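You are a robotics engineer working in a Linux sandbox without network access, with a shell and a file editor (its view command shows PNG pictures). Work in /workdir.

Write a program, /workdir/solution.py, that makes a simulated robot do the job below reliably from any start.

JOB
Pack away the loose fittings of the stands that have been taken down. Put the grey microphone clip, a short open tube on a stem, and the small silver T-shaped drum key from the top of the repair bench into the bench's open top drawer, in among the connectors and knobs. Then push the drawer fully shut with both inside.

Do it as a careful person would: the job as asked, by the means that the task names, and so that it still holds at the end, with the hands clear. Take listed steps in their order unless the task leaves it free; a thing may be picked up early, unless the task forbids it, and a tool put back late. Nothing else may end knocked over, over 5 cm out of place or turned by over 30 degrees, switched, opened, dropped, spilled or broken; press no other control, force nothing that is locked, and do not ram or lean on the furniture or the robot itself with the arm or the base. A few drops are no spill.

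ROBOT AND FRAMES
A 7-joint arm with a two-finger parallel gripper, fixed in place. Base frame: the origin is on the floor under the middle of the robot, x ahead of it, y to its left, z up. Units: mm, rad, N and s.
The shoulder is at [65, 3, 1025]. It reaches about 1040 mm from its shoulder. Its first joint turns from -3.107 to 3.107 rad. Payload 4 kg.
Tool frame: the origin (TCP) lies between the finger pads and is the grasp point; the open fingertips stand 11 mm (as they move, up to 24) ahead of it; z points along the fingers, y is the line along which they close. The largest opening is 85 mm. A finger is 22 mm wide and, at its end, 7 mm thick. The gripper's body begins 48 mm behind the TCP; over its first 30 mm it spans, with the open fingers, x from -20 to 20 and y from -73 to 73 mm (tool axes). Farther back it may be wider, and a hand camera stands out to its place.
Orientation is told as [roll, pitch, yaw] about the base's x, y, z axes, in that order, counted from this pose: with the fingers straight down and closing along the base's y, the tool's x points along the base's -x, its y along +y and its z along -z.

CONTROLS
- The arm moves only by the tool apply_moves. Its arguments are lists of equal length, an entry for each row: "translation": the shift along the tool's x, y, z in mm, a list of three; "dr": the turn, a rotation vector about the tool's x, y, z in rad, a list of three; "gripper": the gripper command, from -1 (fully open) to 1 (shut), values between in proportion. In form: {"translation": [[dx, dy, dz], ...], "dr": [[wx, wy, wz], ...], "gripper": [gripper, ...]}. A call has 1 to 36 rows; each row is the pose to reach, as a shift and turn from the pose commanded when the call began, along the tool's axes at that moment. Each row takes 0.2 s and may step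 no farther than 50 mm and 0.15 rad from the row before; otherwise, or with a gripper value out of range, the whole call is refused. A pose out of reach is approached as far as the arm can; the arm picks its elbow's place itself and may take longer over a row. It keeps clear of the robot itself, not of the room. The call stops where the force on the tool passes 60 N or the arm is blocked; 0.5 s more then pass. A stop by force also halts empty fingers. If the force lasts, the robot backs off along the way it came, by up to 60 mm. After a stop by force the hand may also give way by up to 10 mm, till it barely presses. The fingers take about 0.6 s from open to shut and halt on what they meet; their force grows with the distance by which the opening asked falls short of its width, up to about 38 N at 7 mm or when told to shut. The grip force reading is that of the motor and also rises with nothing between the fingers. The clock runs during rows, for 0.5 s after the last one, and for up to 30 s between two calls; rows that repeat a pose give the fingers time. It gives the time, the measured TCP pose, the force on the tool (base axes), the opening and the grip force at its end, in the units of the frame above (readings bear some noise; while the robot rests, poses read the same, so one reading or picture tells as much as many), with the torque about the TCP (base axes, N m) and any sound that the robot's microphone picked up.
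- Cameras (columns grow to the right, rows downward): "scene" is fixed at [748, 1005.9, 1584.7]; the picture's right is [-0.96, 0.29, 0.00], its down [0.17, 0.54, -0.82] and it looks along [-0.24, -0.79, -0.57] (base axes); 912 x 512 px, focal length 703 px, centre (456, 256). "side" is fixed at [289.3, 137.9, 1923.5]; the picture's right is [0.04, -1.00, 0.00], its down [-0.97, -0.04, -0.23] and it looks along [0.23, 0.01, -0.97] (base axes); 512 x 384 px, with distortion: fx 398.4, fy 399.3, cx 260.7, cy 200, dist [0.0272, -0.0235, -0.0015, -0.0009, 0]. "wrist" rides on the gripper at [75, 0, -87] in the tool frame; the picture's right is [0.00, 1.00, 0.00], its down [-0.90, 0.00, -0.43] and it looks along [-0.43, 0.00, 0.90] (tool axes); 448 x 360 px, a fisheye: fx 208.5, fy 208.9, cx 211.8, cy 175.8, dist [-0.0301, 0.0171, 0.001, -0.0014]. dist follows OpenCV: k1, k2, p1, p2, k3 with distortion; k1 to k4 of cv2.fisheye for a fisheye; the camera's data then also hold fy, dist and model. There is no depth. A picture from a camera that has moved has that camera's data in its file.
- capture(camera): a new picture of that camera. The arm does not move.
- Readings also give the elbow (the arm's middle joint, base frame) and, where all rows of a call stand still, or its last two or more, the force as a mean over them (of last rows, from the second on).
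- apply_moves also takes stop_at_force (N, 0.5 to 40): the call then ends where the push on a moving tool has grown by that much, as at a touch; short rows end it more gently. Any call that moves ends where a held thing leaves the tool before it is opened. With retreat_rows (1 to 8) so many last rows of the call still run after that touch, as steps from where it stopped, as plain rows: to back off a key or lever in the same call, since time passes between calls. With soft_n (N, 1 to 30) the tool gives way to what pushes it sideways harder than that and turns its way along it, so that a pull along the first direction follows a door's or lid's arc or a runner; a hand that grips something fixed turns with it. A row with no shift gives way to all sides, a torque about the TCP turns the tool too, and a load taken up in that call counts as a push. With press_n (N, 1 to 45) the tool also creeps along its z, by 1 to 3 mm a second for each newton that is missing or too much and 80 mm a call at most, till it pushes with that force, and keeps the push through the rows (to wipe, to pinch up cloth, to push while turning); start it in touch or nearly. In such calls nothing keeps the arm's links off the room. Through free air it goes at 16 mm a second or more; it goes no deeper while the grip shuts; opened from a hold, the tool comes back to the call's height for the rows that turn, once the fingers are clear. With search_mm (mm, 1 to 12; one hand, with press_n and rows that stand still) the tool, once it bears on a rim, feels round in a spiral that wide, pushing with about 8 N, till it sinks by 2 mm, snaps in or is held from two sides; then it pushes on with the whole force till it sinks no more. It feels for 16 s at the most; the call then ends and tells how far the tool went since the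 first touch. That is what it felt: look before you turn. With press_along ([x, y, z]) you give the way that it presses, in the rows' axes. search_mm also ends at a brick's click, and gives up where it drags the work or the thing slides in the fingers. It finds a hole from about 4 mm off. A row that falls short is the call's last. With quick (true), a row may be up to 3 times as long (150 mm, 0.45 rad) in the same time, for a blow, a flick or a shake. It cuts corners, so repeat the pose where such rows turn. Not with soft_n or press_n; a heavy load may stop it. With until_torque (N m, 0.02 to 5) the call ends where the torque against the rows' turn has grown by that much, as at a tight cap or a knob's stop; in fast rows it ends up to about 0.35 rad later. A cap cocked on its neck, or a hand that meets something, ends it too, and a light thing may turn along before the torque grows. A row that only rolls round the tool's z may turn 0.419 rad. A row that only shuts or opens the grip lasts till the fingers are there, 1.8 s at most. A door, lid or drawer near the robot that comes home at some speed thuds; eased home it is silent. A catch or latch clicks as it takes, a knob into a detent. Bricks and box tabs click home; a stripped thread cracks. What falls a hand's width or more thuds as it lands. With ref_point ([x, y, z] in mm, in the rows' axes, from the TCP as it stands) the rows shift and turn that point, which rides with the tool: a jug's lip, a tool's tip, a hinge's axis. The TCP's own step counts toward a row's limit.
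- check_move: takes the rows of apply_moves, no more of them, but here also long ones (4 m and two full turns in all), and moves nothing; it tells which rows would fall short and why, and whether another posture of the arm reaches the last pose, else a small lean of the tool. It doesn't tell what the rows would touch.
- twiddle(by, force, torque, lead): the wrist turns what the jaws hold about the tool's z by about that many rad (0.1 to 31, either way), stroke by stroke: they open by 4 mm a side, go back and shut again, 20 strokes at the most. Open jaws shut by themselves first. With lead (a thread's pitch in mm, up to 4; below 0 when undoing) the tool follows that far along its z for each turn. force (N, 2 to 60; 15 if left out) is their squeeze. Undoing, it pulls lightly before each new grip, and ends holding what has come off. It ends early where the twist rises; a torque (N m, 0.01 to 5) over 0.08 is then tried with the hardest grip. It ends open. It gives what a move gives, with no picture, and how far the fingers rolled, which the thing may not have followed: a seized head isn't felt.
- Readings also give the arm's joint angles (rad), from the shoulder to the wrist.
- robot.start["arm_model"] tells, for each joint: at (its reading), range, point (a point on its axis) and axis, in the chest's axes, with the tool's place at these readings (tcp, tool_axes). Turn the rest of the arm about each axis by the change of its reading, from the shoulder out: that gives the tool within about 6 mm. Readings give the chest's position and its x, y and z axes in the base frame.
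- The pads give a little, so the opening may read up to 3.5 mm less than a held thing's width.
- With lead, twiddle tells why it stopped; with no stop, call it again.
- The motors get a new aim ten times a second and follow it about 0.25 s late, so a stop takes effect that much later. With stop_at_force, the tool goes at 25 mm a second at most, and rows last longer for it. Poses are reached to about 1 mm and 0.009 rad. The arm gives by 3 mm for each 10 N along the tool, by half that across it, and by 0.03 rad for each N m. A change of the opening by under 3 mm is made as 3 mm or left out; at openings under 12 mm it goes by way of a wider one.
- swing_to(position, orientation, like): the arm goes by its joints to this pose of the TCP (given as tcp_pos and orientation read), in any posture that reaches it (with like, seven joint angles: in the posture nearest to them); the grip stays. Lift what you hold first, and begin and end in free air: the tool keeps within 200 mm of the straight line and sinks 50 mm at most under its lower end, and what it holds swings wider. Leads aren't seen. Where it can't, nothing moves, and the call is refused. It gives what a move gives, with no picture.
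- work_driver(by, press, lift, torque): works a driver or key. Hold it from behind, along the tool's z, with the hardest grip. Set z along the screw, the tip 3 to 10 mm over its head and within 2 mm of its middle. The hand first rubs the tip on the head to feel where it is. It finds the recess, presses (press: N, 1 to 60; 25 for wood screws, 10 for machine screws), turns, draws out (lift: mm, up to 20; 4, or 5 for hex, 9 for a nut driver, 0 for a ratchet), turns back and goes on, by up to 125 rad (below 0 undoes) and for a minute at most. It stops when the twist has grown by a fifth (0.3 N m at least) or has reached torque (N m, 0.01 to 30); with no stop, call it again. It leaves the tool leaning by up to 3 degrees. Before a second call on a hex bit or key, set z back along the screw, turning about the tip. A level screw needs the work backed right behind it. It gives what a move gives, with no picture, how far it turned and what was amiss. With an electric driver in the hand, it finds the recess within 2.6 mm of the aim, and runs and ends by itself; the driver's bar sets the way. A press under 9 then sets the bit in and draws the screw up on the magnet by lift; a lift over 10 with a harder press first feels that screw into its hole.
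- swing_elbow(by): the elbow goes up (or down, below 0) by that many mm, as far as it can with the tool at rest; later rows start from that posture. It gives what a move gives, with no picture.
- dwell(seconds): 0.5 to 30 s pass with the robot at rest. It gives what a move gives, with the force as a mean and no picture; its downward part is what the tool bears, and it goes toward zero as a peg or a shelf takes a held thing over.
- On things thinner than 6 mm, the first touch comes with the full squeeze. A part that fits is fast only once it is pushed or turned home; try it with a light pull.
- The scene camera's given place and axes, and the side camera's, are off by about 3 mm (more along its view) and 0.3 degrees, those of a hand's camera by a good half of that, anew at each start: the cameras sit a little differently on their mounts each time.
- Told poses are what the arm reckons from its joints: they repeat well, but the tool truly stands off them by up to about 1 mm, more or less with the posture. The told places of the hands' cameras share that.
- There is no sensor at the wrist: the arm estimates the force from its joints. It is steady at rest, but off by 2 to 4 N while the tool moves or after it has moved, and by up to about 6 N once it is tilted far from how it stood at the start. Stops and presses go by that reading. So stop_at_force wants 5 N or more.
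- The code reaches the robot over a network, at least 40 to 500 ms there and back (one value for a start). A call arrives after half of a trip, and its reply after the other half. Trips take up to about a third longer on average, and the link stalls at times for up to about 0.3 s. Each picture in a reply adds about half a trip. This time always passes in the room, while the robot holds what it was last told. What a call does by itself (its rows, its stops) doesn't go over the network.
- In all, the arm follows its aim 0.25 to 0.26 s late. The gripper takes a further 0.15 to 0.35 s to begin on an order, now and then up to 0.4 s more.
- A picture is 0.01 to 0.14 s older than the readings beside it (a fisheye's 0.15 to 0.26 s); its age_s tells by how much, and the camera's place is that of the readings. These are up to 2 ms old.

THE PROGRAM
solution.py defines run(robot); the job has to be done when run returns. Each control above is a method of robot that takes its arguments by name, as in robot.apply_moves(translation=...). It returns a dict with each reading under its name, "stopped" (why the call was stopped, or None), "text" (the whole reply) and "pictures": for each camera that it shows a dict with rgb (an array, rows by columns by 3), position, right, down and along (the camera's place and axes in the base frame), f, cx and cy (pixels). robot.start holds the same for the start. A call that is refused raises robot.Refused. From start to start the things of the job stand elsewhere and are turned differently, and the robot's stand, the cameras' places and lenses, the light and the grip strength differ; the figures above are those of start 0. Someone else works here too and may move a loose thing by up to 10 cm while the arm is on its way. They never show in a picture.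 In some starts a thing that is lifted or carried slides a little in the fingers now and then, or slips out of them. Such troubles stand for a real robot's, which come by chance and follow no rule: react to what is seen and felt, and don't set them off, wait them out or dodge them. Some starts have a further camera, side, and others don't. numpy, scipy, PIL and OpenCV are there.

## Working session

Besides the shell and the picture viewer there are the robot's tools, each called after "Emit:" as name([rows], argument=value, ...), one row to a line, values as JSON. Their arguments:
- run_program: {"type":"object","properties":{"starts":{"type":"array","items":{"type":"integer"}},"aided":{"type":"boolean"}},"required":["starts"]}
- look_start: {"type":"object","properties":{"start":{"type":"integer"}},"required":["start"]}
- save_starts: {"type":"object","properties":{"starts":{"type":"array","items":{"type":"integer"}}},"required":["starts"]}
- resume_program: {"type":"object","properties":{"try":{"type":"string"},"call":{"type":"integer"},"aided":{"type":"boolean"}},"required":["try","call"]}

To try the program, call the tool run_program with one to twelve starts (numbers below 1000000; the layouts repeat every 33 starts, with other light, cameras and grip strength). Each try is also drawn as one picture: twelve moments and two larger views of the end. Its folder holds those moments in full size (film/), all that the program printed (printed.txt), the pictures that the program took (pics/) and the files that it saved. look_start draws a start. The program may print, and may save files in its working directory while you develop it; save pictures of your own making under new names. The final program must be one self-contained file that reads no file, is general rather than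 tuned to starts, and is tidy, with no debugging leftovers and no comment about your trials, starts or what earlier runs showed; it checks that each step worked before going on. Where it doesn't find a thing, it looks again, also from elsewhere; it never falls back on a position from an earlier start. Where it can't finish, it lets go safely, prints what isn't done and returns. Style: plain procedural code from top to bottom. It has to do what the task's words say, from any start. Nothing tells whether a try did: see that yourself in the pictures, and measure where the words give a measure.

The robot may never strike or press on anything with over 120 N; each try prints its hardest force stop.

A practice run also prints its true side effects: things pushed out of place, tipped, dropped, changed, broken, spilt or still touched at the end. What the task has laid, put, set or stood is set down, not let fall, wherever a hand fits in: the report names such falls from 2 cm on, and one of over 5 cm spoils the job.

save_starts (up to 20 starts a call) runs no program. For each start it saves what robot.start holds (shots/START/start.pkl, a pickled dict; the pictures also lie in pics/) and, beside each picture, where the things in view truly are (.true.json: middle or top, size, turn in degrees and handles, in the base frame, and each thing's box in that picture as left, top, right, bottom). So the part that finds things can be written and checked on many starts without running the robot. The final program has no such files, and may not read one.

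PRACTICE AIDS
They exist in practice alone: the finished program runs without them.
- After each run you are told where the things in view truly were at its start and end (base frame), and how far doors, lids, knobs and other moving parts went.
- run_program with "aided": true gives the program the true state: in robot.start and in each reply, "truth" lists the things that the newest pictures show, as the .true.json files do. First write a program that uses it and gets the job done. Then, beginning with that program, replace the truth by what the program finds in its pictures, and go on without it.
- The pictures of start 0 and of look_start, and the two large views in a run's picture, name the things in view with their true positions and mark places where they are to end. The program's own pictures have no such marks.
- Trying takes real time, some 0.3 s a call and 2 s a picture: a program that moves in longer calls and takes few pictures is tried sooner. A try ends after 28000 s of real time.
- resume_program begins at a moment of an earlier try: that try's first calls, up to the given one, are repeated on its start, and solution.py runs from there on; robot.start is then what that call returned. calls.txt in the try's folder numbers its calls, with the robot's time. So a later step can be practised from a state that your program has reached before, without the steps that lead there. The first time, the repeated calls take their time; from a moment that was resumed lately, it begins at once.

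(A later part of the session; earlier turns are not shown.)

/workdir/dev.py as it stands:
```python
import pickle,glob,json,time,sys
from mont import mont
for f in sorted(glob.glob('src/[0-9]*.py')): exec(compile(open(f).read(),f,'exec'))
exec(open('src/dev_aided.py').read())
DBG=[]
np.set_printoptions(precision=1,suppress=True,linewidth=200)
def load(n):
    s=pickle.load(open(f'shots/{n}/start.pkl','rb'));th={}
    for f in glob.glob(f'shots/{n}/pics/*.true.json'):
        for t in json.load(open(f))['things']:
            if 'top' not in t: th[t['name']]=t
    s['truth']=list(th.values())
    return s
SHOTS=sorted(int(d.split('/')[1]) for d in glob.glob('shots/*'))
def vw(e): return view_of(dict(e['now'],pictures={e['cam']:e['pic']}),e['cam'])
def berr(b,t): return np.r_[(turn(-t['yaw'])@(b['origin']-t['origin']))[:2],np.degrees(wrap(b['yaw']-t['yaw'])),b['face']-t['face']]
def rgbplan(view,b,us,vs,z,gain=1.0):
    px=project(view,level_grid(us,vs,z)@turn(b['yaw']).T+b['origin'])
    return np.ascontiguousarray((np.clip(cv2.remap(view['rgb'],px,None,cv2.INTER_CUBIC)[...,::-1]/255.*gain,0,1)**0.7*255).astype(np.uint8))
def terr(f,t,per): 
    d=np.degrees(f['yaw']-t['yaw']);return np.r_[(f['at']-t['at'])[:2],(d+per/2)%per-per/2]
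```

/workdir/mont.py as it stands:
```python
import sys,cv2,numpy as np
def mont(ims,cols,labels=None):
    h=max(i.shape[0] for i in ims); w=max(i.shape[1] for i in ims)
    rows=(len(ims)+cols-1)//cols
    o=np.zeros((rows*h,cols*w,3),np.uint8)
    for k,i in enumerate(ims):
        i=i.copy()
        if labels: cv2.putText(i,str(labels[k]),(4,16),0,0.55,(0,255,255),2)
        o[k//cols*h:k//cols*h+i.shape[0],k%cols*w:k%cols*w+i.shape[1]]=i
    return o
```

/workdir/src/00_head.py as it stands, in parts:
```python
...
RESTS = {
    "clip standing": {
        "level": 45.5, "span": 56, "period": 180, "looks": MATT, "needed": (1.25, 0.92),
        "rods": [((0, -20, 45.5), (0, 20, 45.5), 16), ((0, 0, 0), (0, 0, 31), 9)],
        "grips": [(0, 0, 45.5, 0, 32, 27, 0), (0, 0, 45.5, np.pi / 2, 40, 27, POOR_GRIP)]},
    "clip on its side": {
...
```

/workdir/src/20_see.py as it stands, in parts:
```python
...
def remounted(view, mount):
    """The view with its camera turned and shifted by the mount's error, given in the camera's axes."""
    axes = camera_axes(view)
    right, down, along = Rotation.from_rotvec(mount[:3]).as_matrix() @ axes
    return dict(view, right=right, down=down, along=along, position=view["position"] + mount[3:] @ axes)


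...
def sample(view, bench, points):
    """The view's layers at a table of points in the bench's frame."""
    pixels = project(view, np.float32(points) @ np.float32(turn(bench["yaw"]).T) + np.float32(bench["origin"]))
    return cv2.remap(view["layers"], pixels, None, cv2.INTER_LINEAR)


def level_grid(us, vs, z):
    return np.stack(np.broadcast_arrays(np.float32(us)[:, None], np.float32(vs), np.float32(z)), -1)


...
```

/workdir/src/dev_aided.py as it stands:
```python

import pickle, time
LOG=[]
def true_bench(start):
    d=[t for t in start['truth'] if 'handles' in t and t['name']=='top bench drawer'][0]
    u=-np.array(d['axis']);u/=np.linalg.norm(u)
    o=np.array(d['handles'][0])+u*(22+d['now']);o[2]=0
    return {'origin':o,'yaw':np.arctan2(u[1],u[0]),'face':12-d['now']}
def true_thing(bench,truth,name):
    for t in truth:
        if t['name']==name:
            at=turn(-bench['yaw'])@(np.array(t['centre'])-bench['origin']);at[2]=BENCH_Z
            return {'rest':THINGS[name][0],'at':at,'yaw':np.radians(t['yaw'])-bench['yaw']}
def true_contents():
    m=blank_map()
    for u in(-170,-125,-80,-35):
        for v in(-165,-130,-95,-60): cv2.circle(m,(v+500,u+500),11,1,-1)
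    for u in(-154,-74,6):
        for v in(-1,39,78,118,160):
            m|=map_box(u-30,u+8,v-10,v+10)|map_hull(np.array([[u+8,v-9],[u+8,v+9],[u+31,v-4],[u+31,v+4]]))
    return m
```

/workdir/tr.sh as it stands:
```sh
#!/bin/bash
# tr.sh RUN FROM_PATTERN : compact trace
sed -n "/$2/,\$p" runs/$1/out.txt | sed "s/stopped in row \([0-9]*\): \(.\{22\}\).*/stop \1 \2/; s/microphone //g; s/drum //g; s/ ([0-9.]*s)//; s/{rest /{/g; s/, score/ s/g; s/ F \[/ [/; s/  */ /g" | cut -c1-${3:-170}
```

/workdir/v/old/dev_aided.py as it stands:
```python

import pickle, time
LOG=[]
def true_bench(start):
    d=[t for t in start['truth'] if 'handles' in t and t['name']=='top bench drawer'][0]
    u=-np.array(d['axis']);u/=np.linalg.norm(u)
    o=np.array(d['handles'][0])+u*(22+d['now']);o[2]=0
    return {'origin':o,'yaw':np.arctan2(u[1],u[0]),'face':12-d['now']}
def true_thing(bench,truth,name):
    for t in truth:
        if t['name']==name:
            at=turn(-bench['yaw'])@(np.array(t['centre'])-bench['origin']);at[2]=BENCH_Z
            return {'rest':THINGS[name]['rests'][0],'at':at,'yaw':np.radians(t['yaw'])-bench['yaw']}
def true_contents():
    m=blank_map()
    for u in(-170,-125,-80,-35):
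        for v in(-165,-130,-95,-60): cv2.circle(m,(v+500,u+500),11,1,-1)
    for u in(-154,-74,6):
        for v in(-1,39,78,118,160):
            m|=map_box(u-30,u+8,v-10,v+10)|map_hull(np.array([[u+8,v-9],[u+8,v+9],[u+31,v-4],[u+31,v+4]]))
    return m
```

Emit:
run_program(starts=[4950,4951,4952,4954,4956,4957,4959,4960,4962,4965,4966,4979], aided=true)

```text
start 4950: the program ran to its end; ended at 230 s after 89 calls; force stops 0; side effects: none; picture: runs/022_start4950/film.png
truly, at the start (base frame, mm): microphone clip middle [743.0, 107.0, 931.0], turned -47.0 degrees; top bench drawer top [700.0, 280.0, 724.0], turned -90.0 degrees; drum key middle [723.0, 255.0, 905.0], turned -98.0 degrees; top bench drawer middle [633.0, 280.0, 758.0], slid to 250.0 (shut 0.0, open 400.0)
truly, at the end (base frame, mm): microphone clip middle [819.0, 168.0, 755.0], turned -105.0 degrees; drum key middle [799.0, 247.0, 729.0], turned -1.0 degrees; top bench drawer middle [883.0, 280.0, 758.0], slid to -0.0 (shut 0.0, open 400.0); ceramic fuse middle [786.0, 289.0, 903.0], turned 90.0 degrees; ceramic fuse middle [785.0, 234.0, 903.0], turned -79.0 degrees; ceramic fuse middle [795.0, 255.0, 903.0], turned 76.0 degrees; ceramic fuse middle [796.0, 202.0, 903.0], turned -89.0 degrees; fuse checker power button middle [808.0, 400.0, 927.0], slid to -0.0 (shut 0.0, open 2.0); fuse checker middle [840.0, 380.0, 914.0], turned -90.0 degrees; pliers middle [732.0, 500.0, 908.0], turned -100.0 degrees; cable connector middle [766.0, 278.0, 733.0], turned 6.0 degrees; spare knob middle [750.0, 220.0, 733.0], turned 102.0 degrees; cable connector middle [766.0, 318.0, 733.0], turned 6.0 degrees; bench rag middle [869.0, 119.0, 902.0], its own corners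 [[823.0, 67.0, 901.0], [827.0, 65.0, 902.0], [828.0, 68.0, 903.0], [824.0, 69.0, 905.0]], 27% lying open; spare knob middle [750.0, 185.0, 733.0], turned 35.0 degrees; cable connector middle [766.0, 358.0, 733.0], turned 7.0 degrees
truly, parts that move: top bench drawer slides from 0 (shut) to 400 (open) mm: 250 at the start, -0 to 250 on the way, -0 at the end; fuse checker power button slides from 0 (shut) to 2 (open) mm: -0 at the start, -0 to -0 on the way, -0 at the end; label printer print button slides from 0 (shut) to 2 (open) mm: -0 at the start, -0 to -0 on the way, -0 at the end
Done: the clip and the key are in the drawer, and it is shut.

start 4951: the program ran to its end; ended at 213 s after 87 calls; force stops 0; side effects: none; picture: runs/022_start4951/film.png
truly, at the start (base frame, mm): microphone clip middle [605.0, 171.0, 931.0], turned 158.0 degrees; top bench drawer top [600.0, 330.0, 724.0], turned -90.0 degrees; drum key middle [797.0, 342.0, 905.0], turned 28.0 degrees; top bench drawer middle [533.0, 330.0, 758.0], slid to 250.0 (shut 0.0, open 400.0)
truly, at the end (base frame, mm): microphone clip middle [707.0, 426.0, 755.0], turned 165.0 degrees; drum key middle [716.0, 281.0, 729.0], turned 89.0 degrees; top bench drawer middle [783.0, 330.0, 758.0], slid to -0.0 (shut 0.0, open 400.0); ceramic fuse middle [686.0, 339.0, 903.0], turned 90.0 degrees; ceramic fuse middle [685.0, 284.0, 903.0], turned -79.0 degrees; ceramic fuse middle [695.0, 305.0, 903.0], turned 76.0 degrees; ceramic fuse middle [696.0, 252.0, 903.0], turned -89.0 degrees; fuse checker power button middle [708.0, 450.0, 927.0], slid to -0.0 (shut 0.0, open 2.0); fuse checker middle [740.0, 430.0, 914.0], turned -90.0 degrees; pliers middle [632.0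, 550.0, 908.0], turned -100.0 degrees; cable connector middle [666.0, 328.0, 733.0], turned 6.0 degrees; spare knob middle [650.0, 270.0, 733.0], turned 102.0 degrees; cable connector middle [666.0, 368.0, 733.0], turned 6.0 degrees; bench rag middle [769.0, 169.0, 902.0], its own corners [[723.0, 117.0, 901.0], [727.0, 115.0, 902.0], [728.0, 118.0, 903.0], [724.0, 119.0, 905.0]], 27% lying open; spare knob middle [650.0, 235.0, 733.0], turned 35.0 degrees; cable connector middle [666.0, 408.0, 733.0], turned 7.0 degrees
truly, parts that move: top bench drawer slides from 0 (shut) to 400 (open) mm: 250 at the start, -0 to 250 on the way, -0 at the end; fuse checker power button slides from 0 (shut) to 2 (open) mm: -0 at the start, -0 to -0 on the way, -0 at the end; label printer power button slides from 0 (shut) to 2 (open) mm: -0 at the start, -0 to -0 on the way, -0 at the end; label printer print button slides from 0 (shut) to 2 (open) mm: -0 at the start, -0 to -0 on the way, -0 at the end; label printer lid turns from 0 (shut) to 100 (open) degrees: -0 at the start, -0 to -0 on the way, -0 at the end; valve tester power switch turns from 0 (shut) to 24 (open) degrees: -0 at the start, -0 to -0 on the way, -0 at the end
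Done: the clip and the key are in the drawer, and it is shut.

start 4952: the program ran to its end; ended at 275 s after 101 calls; force stops 0; side effects: none; picture: runs/022_start4952/film.png
truly, at the start (base frame, mm): microphone clip middle [601.0, 37.0, 931.0], turned 78.0 degrees; top bench drawer top [600.0, 280.0, 724.0], turned -90.0 degrees; drum key middle [602.0, 356.0, 905.0], turned -87.0 degrees; top bench drawer middle [533.0, 280.0, 758.0], slid to 250.0 (shut 0.0, open 400.0)
truly, at the end (base frame, mm): microphone clip middle [673.0, 168.0, 755.0], turned 75.0 degrees; drum key middle [719.0, 232.0, 729.0], turned 92.0 degrees; top bench drawer middle [783.0, 280.0, 758.0], slid to -0.0 (shut 0.0, open 400.0); ceramic fuse middle [686.0, 289.0, 903.0], turned 90.0 degrees; ceramic fuse middle [685.0, 234.0, 903.0], turned -79.0 degrees; ceramic fuse middle [695.0, 255.0, 903.0], turned 76.0 degrees; ceramic fuse middle [696.0, 202.0, 903.0], turned -89.0 degrees; fuse checker power button middle [708.0, 400.0, 927.0], slid to -0.0 (shut 0.0, open 2.0); fuse checker middle [740.0, 380.0, 914.0], turned -90.0 degrees; pliers middle [632.0, 500.0, 908.0], turned -100.0 degrees; cable connector middle [666.0, 278.0, 733.0], turned 6.0 degrees; spare knob middle [650.0, 220.0, 733.0], turned 102.0 degrees; cable connector middle [666.0, 318.0, 733.0], turned 6.0 degrees; bench rag middle [769.0, 119.0, 902.0], its own corners [[723.0, 67.0, 901.0], [727.0, 65.0, 902.0], [728.0, 68.0, 903.0], [724.0, 69.0, 905.0]], 27% lying open; spare knob middle [650.0, 185.0, 733.0], turned 35.0 degrees; cable connector middle [666.0, 358.0, 733.0], turned 7.0 degrees
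truly, parts that move: top bench drawer slides from 0 (shut) to 400 (open) mm: 250 at the start, -0 to 250 on the way, -0 at the end; fuse checker power button slides from 0 (shut) to 2 (open) mm: -0 at the start, -0 to -0 on the way, -0 at the end
The drum key isn't in the fingers; looking for it again.
Done: the clip and the key are in the drawer, and it is shut.

start 4954: the program ran to its end; ended at 241 s after 88 calls; force stops 0; side effects: none; picture: runs/022_start4954/film.png
truly, at the start (base frame, mm): microphone clip middle [646.0, 99.0, 931.0], turned -57.0 degrees; top bench drawer top [650.0, 280.0, 724.0], turned -90.0 degrees; drum key middle [654.0, 300.0, 905.0], turned 57.0 degrees; top bench drawer middle [583.0, 280.0, 758.0], slid to 250.0 (shut 0.0, open 400.0); spare knob middle [450.0, 150.0, 732.0], turned -113.0 degrees; spare knob middle [450.0, 185.0, 732.0], turned 35.0 degrees; spare knob middle [450.0, 115.0, 732.0], turned 125.0 degrees; spare knob middle [450.0, 220.0, 732.0], turned 102.0 degrees
truly, at the end (base frame, mm): microphone clip middle [754.0, 341.0, 755.0], turned -45.0 degrees; drum key middle [769.0, 236.0, 729.0], turned 90.0 degrees; top bench drawer middle [833.0, 280.0, 758.0], slid to -0.0 (shut 0.0, open 400.0); ceramic fuse middle [736.0, 289.0, 903.0], turned 90.0 degrees; ceramic fuse middle [735.0, 234.0, 903.0], turned -79.0 degrees; ceramic fuse middle [745.0, 255.0, 903.0], turned 76.0 degrees; ceramic fuse middle [746.0, 202.0, 903.0], turned -89.0 degrees; fuse checker power button middle [758.0, 400.0, 927.0], slid to -0.0 (shut 0.0, open 2.0); fuse checker middle [790.0, 380.0, 914.0], turned -90.0 degrees; pliers middle [682.0, 500.0, 908.0], turned -100.0 degrees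; cable connector middle [716.0, 278.0, 733.0], turned 6.0 degrees; spare knob middle [700.0, 220.0, 733.0], turned 102.0 degrees; cable connector middle [716.0, 318.0, 733.0], turned 6.0 degrees; bench rag middle [819.0, 119.0, 902.0], its own corners [[773.0, 67.0, 901.0], [777.0, 65.0, 902.0], [778.0, 68.0, 903.0], [774.0, 69.0, 905.0]], 27% lying open; spare knob middle [700.0, 185.0, 733.0], turned 35.0 degrees; cable connector middle [716.0, 358.0, 733.0], turned 7.0 degrees
truly, parts that move: top bench drawer slides from 0 (shut) to 400 (open) mm: 250 at the start, -0 to 250 on the way, -0 at the end; fuse checker power button slides from 0 (shut) to 2 (open) mm: -0 at the start, -0 to -0 on the way, -0 at the end
Done: the clip and the key are in the drawer, and it is shut.

start 4956: the program ran to its end; ended at 237 s after 87 calls; force stops 0; side effects: none; picture: runs/022_start4956/film.png
truly, at the start (base frame, mm): microphone clip middle [502.0, 291.0, 931.0], turned 93.0 degrees; drum key middle [614.0, 521.0, 905.0], turned -12.0 degrees; top bench drawer middle [333.0, 530.0, 758.0], slid to 250.0 (shut 0.0, open 400.0); microwave door middle [646.0, -34.0, 993.0], turned to 0.0 degrees (shut 0.0, open 100.0); bench rag middle [569.0, 369.0, 902.0], its own corners [[523.0, 317.0, 901.0], [527.0, 315.0, 902.0], [528.0, 318.0, 903.0], [524.0, 319.0, 905.0]], 27% lying open; microwave power dial middle [618.0, -263.0, 1046.0], turned to 180.0 degrees (shut 0.0, open 180.0); tea towel middle [810.0, -89.0, 1124.0], its own corners [[720.0, -215.0, 1123.0], [725.0, -217.0, 1124.0], [724.0, -207.0, 1125.0], [722.0, -206.0, 1126.0]], 26% lying open; microwave timer dial middle [618.0, -263.0, 949.0], turned to -0.0 degrees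 (shut 0.0, open 300.0); ceramic fuse middle [496.0, 452.0, 903.0], turned -89.0 degrees; microwave turntable middle [812.0, -42.0, 900.0], turned to 0.0 degrees (shut 0.0, open 90.0)
truly, at the end (base frame, mm): microphone clip middle [503.0, 631.0, 755.0], turned 45.0 degrees; drum key middle [553.0, 499.0, 729.0], turned -15.0 degrees; top bench drawer middle [583.0, 530.0, 758.0], slid to -0.0 (shut 0.0, open 400.0); ceramic fuse middle [486.0, 539.0, 903.0], turned 90.0 degrees; ceramic fuse middle [485.0, 484.0, 903.0], turned -79.0 degrees; ceramic fuse middle [495.0, 505.0, 903.0], turned 76.0 degrees; ceramic fuse middle [496.0, 452.0, 903.0], turned -89.0 degrees; fuse checker power button middle [508.0, 650.0, 927.0], slid to -0.0 (shut 0.0, open 2.0); fuse checker middle [540.0, 630.0, 914.0], turned -90.0 degrees; pliers middle [432.0, 750.0, 908.0], turned -100.0 degrees; cable connector middle [466.0, 528.0, 733.0], turned 6.0 degrees; spare knob middle [450.0, 470.0, 733.0], turned 102.0 degrees; cable connector middle [466.0, 568.0, 733.0], turned 6.0 degrees; bench rag middle [569.0, 369.0, 902.0], its own corners [[523.0, 317.0, 901.0], [527.0, 315.0, 902.0], [528.0, 318.0, 903.0], [524.0, 319.0, 905.0]], 27% lying open; spare knob middle [450.0, 435.0, 733.0], turned 35.0 degrees; cable connector middle [466.0, 608.0, 733.0], turned 7.0 degrees
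truly, parts that move: top bench drawer slides from 0 (shut) to 400 (open) mm: 250 at the start, -0 to 250 on the way, -0 at the end; microwave door turns from 0 (shut) to 100 (open) degrees: 0 at the start, 0 to 0 on the way, 0 at the end; microwave power dial turns from 0 (shut) to 180 (open) degrees: 180 at the start, 180 to 180 on the way, 180 at the end; microwave timer dial turns from 0 (shut) to 300 (open) degrees: -0 at the start, -0 to -0 on the way, -0 at the end; microwave turntable turns from 0 (shut) to 90 (open) degrees: 0 at the start, 0 to 0 on the way, 0 at the end; fuse checker power button slides from 0 (shut) to 2 (open) mm: -0 at the start, -0 to -0 on the way, -0 at the end; label printer print button slides from 0 (shut) to 2 (open) mm: -0 at the start, -0 to -0 on the way, -0 at the end; label printer power button slides from 0 (shut) to 2 (open) mm: -0 at the start, -0 to -0 on the way, -0 at the end
Done: the clip and the key are in the drawer, and it is shut.

start 4957: the program ran to its end; ended at 238 s after 88 calls; force stops 0; side effects: none; picture: runs/022_start4957/film.png
truly, at the start (base frame, mm): microphone clip middle [759.0, 277.0, 931.0], turned 93.0 degrees; top bench drawer top [600.0, 330.0, 724.0], turned -90.0 degrees; drum key middle [631.0, 330.0, 905.0], turned -170.0 degrees; top bench drawer middle [533.0, 330.0, 758.0], slid to 250.0 (shut 0.0, open 400.0)
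truly, at the end (base frame, mm): microphone clip middle [718.0, 185.0, 755.0], turned 0.0 degrees; drum key middle [719.0, 281.0, 729.0], turned 90.0 degrees; top bench drawer middle [783.0, 330.0, 758.0], slid to -0.0 (shut 0.0, open 400.0); ceramic fuse middle [686.0, 339.0, 903.0], turned 90.0 degrees; ceramic fuse middle [685.0, 284.0, 903.0], turned -79.0 degrees; ceramic fuse middle [695.0, 305.0, 903.0], turned 76.0 degrees; ceramic fuse middle [696.0, 252.0, 903.0], turned -89.0 degrees; fuse checker power button middle [708.0, 450.0, 927.0], slid to -0.0 (shut 0.0, open 2.0); fuse checker middle [740.0, 430.0, 914.0], turned -90.0 degrees; pliers middle [632.0, 550.0, 908.0], turned -100.0 degrees; cable connector middle [666.0, 328.0, 733.0], turned 6.0 degrees; spare knob middle [650.0, 270.0, 733.0], turned 102.0 degrees; cable connector middle [666.0, 368.0, 733.0], turned 6.0 degrees; bench rag middle [769.0, 169.0, 902.0], its own corners [[723.0, 117.0, 901.0], [727.0, 115.0, 902.0], [728.0, 118.0, 903.0], [724.0, 119.0, 905.0]], 27% lying open; spare knob middle [650.0, 235.0, 733.0], turned 35.0 degrees; cable connector middle [666.0, 408.0, 733.0], turned 7.0 degrees
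truly, parts that move: top bench drawer slides from 0 (shut) to 400 (open) mm: 250 at the start, -0 to 250 on the way, -0 at the end; fuse checker power button slides from 0 (shut) to 2 (open) mm: -0 at the start, -0 to -0 on the way, -0 at the end; label printer power button slides from 0 (shut) to 2 (open) mm: -0 at the start, -0 to -0 on the way, -0 at the end; label printer print button slides from 0 (shut) to 2 (open) mm: -0 at the start, -0 to -0 on the way, -0 at the end; label printer lid turns from 0 (shut) to 100 (open) degrees: -0 at the start, -0 to -0 on the way, -0 at the end; valve tester power switch turns from 0 (shut) to 24 (open) degrees: -0 at the start, -0 to -0 on the way, -0 at the end
Done: the clip and the key are in the drawer, and it is shut.

start 4959: the program ran to its end; ended at 251 s after 100 calls; force stops 0; side effects: none; picture: runs/022_start4959/film.png
truly, at the start (base frame, mm): microphone clip middle [659.0, 40.0, 931.0], turned 54.0 degrees; top bench drawer top [650.0, 280.0, 724.0], turned -90.0 degrees; drum key middle [699.0, 120.0, 905.0], turned 42.0 degrees; top bench drawer middle [583.0, 280.0, 758.0], slid to 250.0 (shut 0.0, open 400.0)
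truly, at the end (base frame, mm): microphone clip middle [768.0, 166.0, 755.0], turned 0.0 degrees; drum key middle [767.0, 235.0, 729.0], turned 89.0 degrees; top bench drawer middle [833.0, 280.0, 758.0], slid to -0.0 (shut 0.0, open 400.0); ceramic fuse middle [736.0, 289.0, 903.0], turned 90.0 degrees; ceramic fuse middle [735.0, 234.0, 903.0], turned -79.0 degrees; ceramic fuse middle [745.0, 255.0, 903.0], turned 76.0 degrees; ceramic fuse middle [746.0, 202.0, 903.0], turned -89.0 degrees; fuse checker power button middle [758.0, 400.0, 927.0], slid to -0.0 (shut 0.0, open 2.0); fuse checker middle [790.0, 380.0, 914.0], turned -90.0 degrees; pliers middle [682.0, 500.0, 908.0], turned -100.0 degrees; cable connector middle [716.0, 278.0, 733.0], turned 6.0 degrees; spare knob middle [700.0, 220.0, 733.0], turned 102.0 degrees; cable connector middle [716.0, 318.0, 733.0], turned 6.0 degrees; bench rag middle [819.0, 119.0, 902.0], its own corners [[773.0, 67.0, 901.0], [777.0, 65.0, 902.0], [778.0, 68.0, 903.0], [774.0, 69.0, 905.0]], 27% lying open; spare knob middle [700.0, 185.0, 733.0], turned 35.0 degrees; cable connector middle [716.0, 358.0, 733.0], turned 7.0 degrees
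truly, parts that move: top bench drawer slides from 0 (shut) to 400 (open) mm: 250 at the start, -0 to 250 on the way, -0 at the end; fuse checker power button slides from 0 (shut) to 2 (open) mm: -0 at the start, -0 to -0 on the way, -0 at the end; label printer print button slides from 0 (shut) to 2 (open) mm: -0 at the start, -0 to -0 on the way, -0 at the end; label printer power button slides from 0 (shut) to 2 (open) mm: -0 at the start, -0 to -0 on the way, -0 at the end
The microphone clip isn't in the fingers; looking for it again.
Done: the clip and the key are in the drawer, and it is shut.

start 4960: the program ran to its end; ended at 233 s after 90 calls; force stops 0; side effects: none; picture: runs/022_start4960/film.png
truly, at the start (base frame, mm): microphone clip middle [279.0, 615.0, 931.0], turned 113.0 degrees; top bench drawer top [226.0, 622.0, 724.0], turned -45.0 degrees; drum key middle [208.0, 642.0, 905.0], turned -57.0 degrees; top bench drawer middle [179.0, 575.0, 758.0], slid to 250.0 (shut 0.0, open 400.0); cable connector middle [41.0, 547.0, 733.0], turned 52.0 degrees; cable connector middle [69.0, 519.0, 733.0], turned 51.0 degrees; cable connector middle [9.0, 579.0, 733.0], turned 41.0 degrees; cable connector middle [98.0, 490.0, 733.0], turned 51.0 degrees; cable connector middle [-16.0, 604.0, 733.0], turned 52.0 degrees; spare knob middle [127.0, 438.0, 732.0], turned 147.0 degrees; spare knob middle [152.0, 414.0, 732.0], turned 80.0 degrees; spare knob middle [159.0, 470.0, 732.0], turned -114.0 degrees; cable connector middle [98.0, 604.0, 733.0], turned 53.0 degrees; cable connector middle [122.0, 579.0, 733.0], turned 42.0 degrees; spare knob middle [177.0, 389.0, 732.0], turned -68.0 degrees; cable connector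 middle [70.0, 631.0, 733.0], turned 45.0 degrees
truly, at the end (base frame, mm): microphone clip middle [390.0, 625.0, 755.0], turned 45.0 degrees; drum key middle [344.0, 670.0, 729.0], turned 134.0 degrees; top bench drawer middle [356.0, 752.0, 758.0], slid to -0.0 (shut 0.0, open 400.0); ceramic fuse middle [281.0, 689.0, 903.0], turned 135.0 degrees; ceramic fuse middle [319.0, 650.0, 903.0], turned -34.0 degrees; ceramic fuse middle [311.0, 672.0, 903.0], turned 121.0 degrees; ceramic fuse middle [350.0, 635.0, 903.0], turned -44.0 degrees; fuse checker power button middle [218.0, 783.0, 927.0], slid to -0.0 (shut 0.0, open 2.0); fuse checker middle [255.0, 792.0, 914.0], turned -45.0 degrees; pliers middle [93.0, 801.0, 908.0], turned -55.0 degrees; cable connector middle [274.0, 667.0, 733.0], turned 51.0 degrees; spare knob middle [304.0, 615.0, 733.0], turned 147.0 degrees; cable connector middle [246.0, 695.0, 733.0], turned 51.0 degrees; bench rag middle [460.0, 628.0, 902.0], its own corners [[464.0, 559.0, 901.0], [468.0, 561.0, 902.0], [466.0, 563.0, 903.0], [463.0, 561.0, 905.0]], 27% lying open; spare knob middle [329.0, 590.0, 733.0], turned 80.0 degrees; cable connector middle [218.0, 724.0, 733.0], turned 52.0 degrees
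truly, parts that move: top bench drawer slides from 0 (shut) to 400 (open) mm: 250 at the start, -0 to 250 on the way, -0 at the end; fuse checker power button slides from 0 (shut) to 2 (open) mm: -0 at the start, -0 to -0 on the way, -0 at the end; label printer power button slides from 0 (shut) to 2 (open) mm: -0 at the start, -0 to -0 on the way, -0 at the end
Done: the clip and the key are in the drawer, and it is shut.

start 4962: the program ran to its end; ended at 249 s after 90 calls; force stops 0; side effects: none; picture: runs/022_start4962/film.png
truly, at the start (base frame, mm): microphone clip middle [667.0, 335.0, 931.0], turned -74.0 degrees; top bench drawer top [650.0, 280.0, 724.0], turned -90.0 degrees; drum key middle [805.0, 271.0, 905.0], turned -6.0 degrees; top bench drawer middle [583.0, 280.0, 758.0], slid to 250.0 (shut 0.0, open 400.0)
truly, at the end (base frame, mm): microphone clip middle [751.0, 341.0, 755.0], turned 180.0 degrees; drum key middle [768.0, 234.0, 729.0], turned 90.0 degrees; top bench drawer middle [833.0, 280.0, 758.0], slid to -0.0 (shut 0.0, open 400.0); ceramic fuse middle [736.0, 289.0, 903.0], turned 90.0 degrees; ceramic fuse middle [735.0, 234.0, 903.0], turned -79.0 degrees; ceramic fuse middle [745.0, 255.0, 903.0], turned 76.0 degrees; ceramic fuse middle [746.0, 202.0, 903.0], turned -89.0 degrees; fuse checker power button middle [758.0, 400.0, 927.0], slid to -0.0 (shut 0.0, open 2.0); fuse checker middle [790.0, 380.0, 914.0], turned -90.0 degrees; pliers middle [682.0, 500.0, 908.0], turned -100.0 degrees; cable connector middle [716.0, 278.0, 733.0], turned 6.0 degrees; spare knob middle [700.0, 220.0, 733.0], turned 102.0 degrees; cable connector middle [716.0, 318.0, 733.0], turned 6.0 degrees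; bench rag middle [819.0, 119.0, 902.0], its own corners [[773.0, 67.0, 901.0], [777.0, 65.0, 902.0], [778.0, 68.0, 903.0], [774.0, 69.0, 905.0]], 27% lying open; spare knob middle [700.0, 185.0, 733.0], turned 35.0 degrees; cable connector middle [716.0, 358.0, 733.0], turned 7.0 degrees
truly, parts that move: top bench drawer slides from 0 (shut) to 400 (open) mm: 250 at the start, -0 to 250 on the way, -0 at the end; fuse checker power button slides from 0 (shut) to 2 (open) mm: -0 at the start, -0 to -0 on the way, -0 at the end; label printer power button slides from 0 (shut) to 2 (open) mm: -0 at the start, -0 to -0 on the way, -0 at the end; label printer print button slides from 0 (shut) to 2 (open) mm: -0 at the start, -0 to -0 on the way, -0 at the end; label printer lid turns from 0 (shut) to 100 (open) degrees: -0 at the start, -0 to -0 on the way, -0 at the end; valve tester power switch turns from 0 (shut) to 24 (open) degrees: -0 at the start, -0 to -0 on the way, -0 at the end
Done: the clip and the key are in the drawer, and it is shut.

start 4965: the program ran to its end; ended at 249 s after 107 calls; force stops 0; side effects: none; picture: runs/022_start4965/film.png
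truly, at the start (base frame, mm): microphone clip middle [566.0, 554.0, 931.0], turned 85.0 degrees; top bench drawer top [350.0, 580.0, 724.0], turned -90.0 degrees; drum key middle [394.0, 451.0, 905.0], turned 150.0 degrees; top bench drawer middle [283.0, 580.0, 758.0], slid to 250.0 (shut 0.0, open 400.0)
truly, at the end (base frame, mm): microphone clip middle [517.0, 462.0, 755.0], turned 45.0 degrees; drum key middle [469.0, 533.0, 729.0], turned 92.0 degrees; top bench drawer middle [533.0, 580.0, 758.0], slid to -0.0 (shut 0.0, open 400.0); ceramic fuse middle [436.0, 589.0, 903.0], turned 90.0 degrees; ceramic fuse middle [435.0, 534.0, 903.0], turned -79.0 degrees; ceramic fuse middle [445.0, 555.0, 903.0], turned 76.0 degrees; ceramic fuse middle [446.0, 502.0, 903.0], turned -89.0 degrees; fuse checker power button middle [458.0, 700.0, 927.0], slid to -0.0 (shut 0.0, open 2.0); fuse checker middle [490.0, 680.0, 914.0], turned -90.0 degrees; pliers middle [382.0, 800.0, 908.0], turned -100.0 degrees; cable connector middle [416.0, 578.0, 733.0], turned 6.0 degrees; spare knob middle [400.0, 520.0, 733.0], turned 102.0 degrees; cable connector middle [416.0, 618.0, 733.0], turned 6.0 degrees; bench rag middle [519.0, 419.0, 902.0], its own corners [[473.0, 367.0, 901.0], [477.0, 365.0, 902.0], [478.0, 368.0, 903.0], [474.0, 369.0, 905.0]], 27% lying open; spare knob middle [400.0, 485.0, 733.0], turned 35.0 degrees; cable connector middle [416.0, 658.0, 733.0], turned 7.0 degrees
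truly, parts that move: top bench drawer slides from 0 (shut) to 400 (open) mm: 250 at the start, -0 to 250 on the way, -0 at the end; fuse checker power button slides from 0 (shut) to 2 (open) mm: -0 at the start, -0 to -0 on the way, -0 at the end; label printer power button slides from 0 (shut) to 2 (open) mm: -0 at the start, -0 to -0 on the way, -0 at the end; label printer print button slides from 0 (shut) to 2 (open) mm: -0 at the start, -0 to -0 on the way, -0 at the end; label printer lid turns from 0 (shut) to 100 (open) degrees: -0 at the start, -0 to -0 on the way, -0 at the end; valve tester power switch turns from 0 (shut) to 24 (open) degrees: -0 at the start, -0 to -0 on the way, -0 at the end
The drum key isn't in the fingers; looking for it again.
Done: the clip and the key are in the drawer, and it is shut.

start 4966: the program ran to its end; ended at 280 s after 115 calls; force stops 0; side effects: none; picture: runs/022_start4966/film.png
truly, at the start (base frame, mm): microphone clip middle [669.0, 66.0, 931.0], turned 16.0 degrees; top bench drawer top [650.0, 280.0, 724.0], turned -90.0 degrees; drum key middle [863.0, 239.0, 905.0], turned -137.0 degrees; top bench drawer middle [583.0, 280.0, 758.0], slid to 250.0 (shut 0.0, open 400.0)
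truly, at the end (base frame, mm): microphone clip middle [768.0, 134.0, 755.0], turned 0.0 degrees; drum key middle [769.0, 233.0, 729.0], turned 90.0 degrees; top bench drawer middle [833.0, 280.0, 758.0], slid to -0.0 (shut 0.0, open 400.0); ceramic fuse middle [736.0, 289.0, 903.0], turned 90.0 degrees; ceramic fuse middle [735.0, 234.0, 903.0], turned -79.0 degrees; ceramic fuse middle [745.0, 255.0, 903.0], turned 76.0 degrees; ceramic fuse middle [746.0, 202.0, 903.0], turned -89.0 degrees; fuse checker power button middle [758.0, 400.0, 927.0], slid to -0.0 (shut 0.0, open 2.0); fuse checker middle [790.0, 380.0, 914.0], turned -90.0 degrees; pliers middle [682.0, 500.0, 908.0], turned -100.0 degrees; cable connector middle [716.0, 278.0, 733.0], turned 6.0 degrees; spare knob middle [700.0, 220.0, 733.0], turned 102.0 degrees; cable connector middle [716.0, 318.0, 733.0], turned 6.0 degrees; bench rag middle [819.0, 119.0, 902.0], its own corners [[773.0, 67.0, 901.0], [777.0, 65.0, 902.0], [778.0, 68.0, 903.0], [774.0, 69.0, 905.0]], 27% lying open; spare knob middle [700.0, 185.0, 733.0], turned 35.0 degrees; cable connector middle [716.0, 358.0, 733.0], turned 7.0 degrees
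truly, parts that move: top bench drawer slides from 0 (shut) to 400 (open) mm: 250 at the start, -0 to 250 on the way, -0 at the end; fuse checker power button slides from 0 (shut) to 2 (open) mm: -0 at the start, -0 to -0 on the way, -0 at the end; label printer print button slides from 0 (shut) to 2 (open) mm: -0 at the start, -0 to -0 on the way, -0 at the end; label printer power button slides from 0 (shut) to 2 (open) mm: -0 at the start, -0 to -0 on the way, -0 at the end; label printer lid turns from 0 (shut) to 100 (open) degrees: -0 at the start, -0 to -0 on the way, -0 at the end; valve tester power switch turns from 0 (shut) to 24 (open) degrees: -0 at the start, -0 to -0 on the way, -0 at the end
Done: the clip and the key are in the drawer, and it is shut.

start 4979: the program ran to its end; ended at 237 s after 93 calls; force stops 0; side effects: none; picture: runs/022_start4979/film.png
truly, at the start (base frame, mm): microphone clip middle [496.0, -77.0, 931.0], turned -133.0 degrees; top bench drawer top [587.0, 21.0, 724.0], turned -135.0 degrees; drum key middle [715.0, -132.0, 905.0], turned 88.0 degrees; top bench drawer middle [540.0, 68.0, 758.0], slid to 250.0 (shut 0.0, open 400.0); cable connector middle [483.0, 178.0, 733.0], turned -39.0 degrees; cable connector middle [455.0, 150.0, 733.0], turned -39.0 degrees; cable connector middle [512.0, 207.0, 733.0], turned -38.0 degrees; spare knob middle [403.0, 120.0, 732.0], turned 57.0 degrees; cable connector middle [543.0, 238.0, 733.0], turned -49.0 degrees; spare knob middle [378.0, 96.0, 732.0], turned -10.0 degrees; spare knob middle [435.0, 89.0, 732.0], turned 156.0 degrees; cable connector middle [568.0, 263.0, 733.0], turned -38.0 degrees; spare knob middle [354.0, 71.0,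 732.0], turned -158.0 degrees; spare knob middle [410.0, 64.0, 732.0], turned 134.0 degrees; cable connector middle [515.0, 97.0, 733.0], turned -50.0 degrees; cable connector middle [543.0, 125.0, 733.0], turned -48.0 degrees
truly, at the end (base frame, mm): microphone clip middle [591.0, -142.0, 755.0], turned -134.0 degrees; drum key middle [635.0, -95.0, 729.0], turned 46.0 degrees; top bench drawer middle [717.0, -108.0, 758.0], slid to -0.0 (shut 0.0, open 400.0); ceramic fuse middle [654.0, -33.0, 903.0], turned 45.0 degrees; ceramic fuse middle [615.0, -71.0, 903.0], turned -124.0 degrees; ceramic fuse middle [637.0, -64.0, 903.0], turned 31.0 degrees; ceramic fuse middle [599.0, -102.0, 903.0], turned -134.0 degrees; fuse checker power button middle [748.0, 30.0, 927.0], slid to -0.0 (shut 0.0, open 2.0); fuse checker middle [757.0, -7.0, 914.0], turned -135.0 degrees; pliers middle [766.0, 155.0, 908.0], turned -145.0 degrees; cable connector middle [632.0, -27.0, 733.0], turned -39.0 degrees; spare knob middle [580.0, -56.0, 733.0], turned 57.0 degrees; cable connector middle [660.0, 2.0, 733.0], turned -39.0 degrees; cable connector middle [688.0, 30.0, 733.0], turned -38.0 degrees; bench rag middle [593.0, -212.0, 902.0], its own corners [[523.0, -217.0, 901.0], [525.0, -221.0, 902.0], [528.0, -219.0, 903.0], [526.0, -216.0, 905.0]], 27% lying open; spare knob middle [555.0, -81.0, 733.0], turned -10.0 degrees
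truly, parts that move: top bench drawer slides from 0 (shut) to 400 (open) mm: 250 at the start, -0 to 250 on the way, -0 at the end; fuse checker power button slides from 0 (shut) to 2 (open) mm: -0 at the start, -0 to -0 on the way, -0 at the end; label printer print button slides from 0 (shut) to 2 (open) mm: -0 at the start, -0 to -0 on the way, -0 at the end; label printer power button slides from 0 (shut) to 2 (open) mm: -0 at the start, -0 to -0 on the way, -0 at the end; valve tester power switch turns from 0 (shut) to 24 (open) degrees: -0 at the start, -0 to -0 on the way, -0 at the end; label printer lid turns from 0 (shut) to 100 (open) degrees: -0 at the start, -0 to -0 on the way, -0 at the end
Done: the clip and the key are in the drawer, and it is shut.
```

```bash
cd /workdir; python3 summ2.py 'runs/022*' | cut -c1-420
```

```text
022_start4950 K.41 C.50 C.50 | w32 @74,-169 room6 L10 d.17 d.35 d.44 K.43 K.07 | w46 @54,-20 room5 L18 d.66 d.49 d.40 click u-37 F-12.5 h-22.00 [-2.-4.0.]
022_start4951 K.42 C.43 C.39 | w32 @36,-156 room4 L0 d.19 d.38 d.59 K.43 K.46 | w42 @228,14 room2 L31 SLIDE1 d.40 d.56 d.15 click u-36 F-11.4 h-20.50 [-2.-4.0.]
022_start4952 K.46 C.43 - C0.00 | w32 @32,-241 room7 L0 d0.02(clip on its side) d.46 d.33 K.45 K.31 | w42 @32,80 room5 L0 PICK-FAIL w0.0 K.40 K.41 | w42 @66,-6 room5 L0 d.58 d.58 d.28 click u-38 F-14.5 h-21.50 [0.-2.0.]
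022_start4954 K.35 C.54 C.10 | w32 @27,-180 room5 L0 d.07 d.20 d.36 K.35 K.44 | w42 @34,19 room5 L10 d.22 d.06 d.34 click u-37 F-11.2 h-22.00 [-2.-2.0.]
022_start4956 K.41 C.25 C.13 | w32 @132,-234 room4 L0 d.30 d.44 d.65 K.37 K.37 | w10 @243,-4 room3 L31 d.36 d.23 d.32 click u-38 F-10.7 h-24.00 [0.-4.0.]
022_start4957 K.40 C.59 C.55 | w32 @190,-49 room6 L18 d.58 d.54 d.67 K.38 K.18 | w42 @62,4 room6 L0 d.35 d.33 d.42 click u-38 F-15.4 h-22.50 [0.-4.0.]
022_start4959 K.45 C.38 C.56 | w32 @39,-236 room6 L0 PICK-FAIL w55.9 C.40 C.57 | w32 @88,-209 room6 L0 d.28 d.47 d.33 K.46 K.16 | w42 @79,-158 room5 L0 d.40 d.53 d.14 click u-38 F-12.5 h-21.33 [0.-4.0.]
022_start4960 K.34 C.35 C.48 | w32 @64,-40 room6 L0 d.53 d.41 d.35 K.35 K.34 | w42 @34,29 room5 L0 d.45 d.66 d.33 click u-34 F-3.7 h-19.50 [-4.2-2.20.]
022_start4962 K.25 C.03 C.06 | w32 @48,58 room5 L10 d.41 d.56 d.70 K.24 K.20 | w42 @185,-8 room3 L31 SLIDE1 d.40 d.58 d.09 click u-37 F-10.2 h-21.50 [-2.-2.0.]
022_start4965 K.52 C.51 C.47 | w32 @246,-24 room7 L25 d.48 d.62 d.41 K.54 K.52 | w42 @74,-128 room5 L0 LOST at [24.9, -29.2, 964.4] K.31 K.32 | w42 @34,-62 room5 L0 d.20 d.13 d.44 click u-38 F-13.2 h-23.00 [0.-2.0.]
022_start4966 K.38 C.46 C.62 | w32 @53,-212 room6 L0 SLIDE7 LIFT-FAIL PUTBACK C.45 C.35 C.33 | w32 @102,-191 room6 L10 d.68 d.52 d.84 K.41 K.55 | w42 @248,-38 room3 L31 SLIDE1 d.29 d.13 d.40 click u-35 F-11.4 h-17.50 [-4.-2.0.]
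022_start4979 K.42 C.45 C.12 C.33 | w32 @90,-127 room7 L0 d.54 d.48 d.62 K.44 K.29 | w42 @232,-20 room5 L10 d.32 d.26 d.50 click u-36 F-7.3 h-22.00 [-1.40.30.]
```

```bash
cd /workdir && ./tr.sh 022_start4959 'find_on_bench' 200 | head -14; cat > t_b.py <<'E'
exec(open('dev.py').read())
ims=[];labs=[]
for r,i in (('4962',4),('4962',5),('4952',5),('4954',5),('4979',5),('4956',5),('4950',12),('4966',4)):
    L=pickle.load(open('runs/022_start%s/log.pkl'%r,'rb'));e=L[i];view=remounted(vw(e),e['mount']);job={'bench':e['bench'],'wood':e['wood']}
    name='drum key' if i>10 else 'microphone clip';t=true_thing(e['bench'],e['truth'],name)
    lv=900+RESTS[t['rest']]['level'];p=sample(view,e['bench'],level_grid(t['at'][0]+np.arange(-8,9),t['at'][1]+np.arange(-8,9),lv))
    print(r,i,'wood',e['wood'].round(2).tolist(),'thing-wood',(np.median(p[...,1:3],(0,1))-e['wood']).round(2).tolist())
    ims.append(cv2.resize(np.clip(view['rgb'][...,::-1]*1.2,0,255).astype(np.uint8),(448,360)));labs.append(r+' %d'%i)
cv2.imwrite('v/a.png',mont(ims,4,labs))
E
timeout 300 python3 -u t_b.py
```

```text
 find_on_bench clip -> [{clip standing, at [ 38.5 -237. 900. ], yaw 0.96 s 0.38}, view]
 #18 t74 [ 37.2 -237.3 1025. ] [145 0] [0.8, 1.5, -1.1] w 85.2 
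 pic 5 [('clip', '[ 39. -236. 931.]', 54, 0), (' key', '[ 79. -156. 905.]', 42, 0)]
 search clip -> {clip standing, at [ 39. -236.5 900. ], yaw 0.93 s 0.56}
 take_aim clip -> {width 32, opening 56, depth 18.50, poor False s 13.96, goal {clip standing, at [-102. -109. 724.], yaw 0.00}, room 6.40, thing {clip standing, at [ 39. -236.5 900. ], yaw 0.93 s 0.5
 #21 t78 [ 39.4 -236.1 980.2] [143 0] [-0.4, 0.1, 0.9] w 55.9 
 #22 t80 [ 39.1 -236.5 969.9] [143 0] [0.7, 2.2, 0.3] w 55.9 stop 6 the force on the tool 
 take_hold -> False
 #23 t81 [ 39.2 -236.5 970.2] [143 0] [-0.3, 0.6, -0.2] w 63.1 
 #24 t83 [ 39.6 -237.1 1010.2] [143 0] [-0.3, 1.5, -0.9] w 63.1 
 let_go -> None
 #25 t88 [ -2.2 -70.4 1090.1] [ 0 28] [0.3, 0.5, -0.9] w 85.2 
 pic 6 [('clip', '[ 89. -208. 931.]', 52, 0), (' key', '[ 79. -156. 905.]', 42, 0)]
 search clip -> {clip standing, at [ 88.5 -209.5 900. ], yaw 0.93 s 0.40}
4962 4 wood [0.5799999833106995, 0.07000000029802322] thing-wood [-0.2800000011920929, -0.05999999865889549]
4962 5 wood [0.5799999833106995, 0.07000000029802322] thing-wood [-0.25999999046325684, -0.05999999865889549]
4952 5 wood [0.5699999928474426, 0.07999999821186066] thing-wood [-0.28999999165534973, -0.03999999910593033]
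4954 5 wood [0.5400000214576721, 0.07000000029802322] thing-wood [-0.2800000011920929, -0.05000000074505806]
4979 5 wood [0.5400000214576721, 0.029999999329447746] thing-wood [-0.25999999046325684, -0.03999999910593033]
4956 5 wood [0.4699999988079071, 0.05999999865889549] thing-wood [-0.30000001192092896, -0.05999999865889549]
4950 12 wood [0.550000011920929, 0.09000000357627869] thing-wood [-0.05999999865889549, -0.019999999552965164]
4966 4 wood [0.5299999713897705, 0.03999999910593033] thing-wood [-0.27000001072883606, -0.05000000074505806]
```

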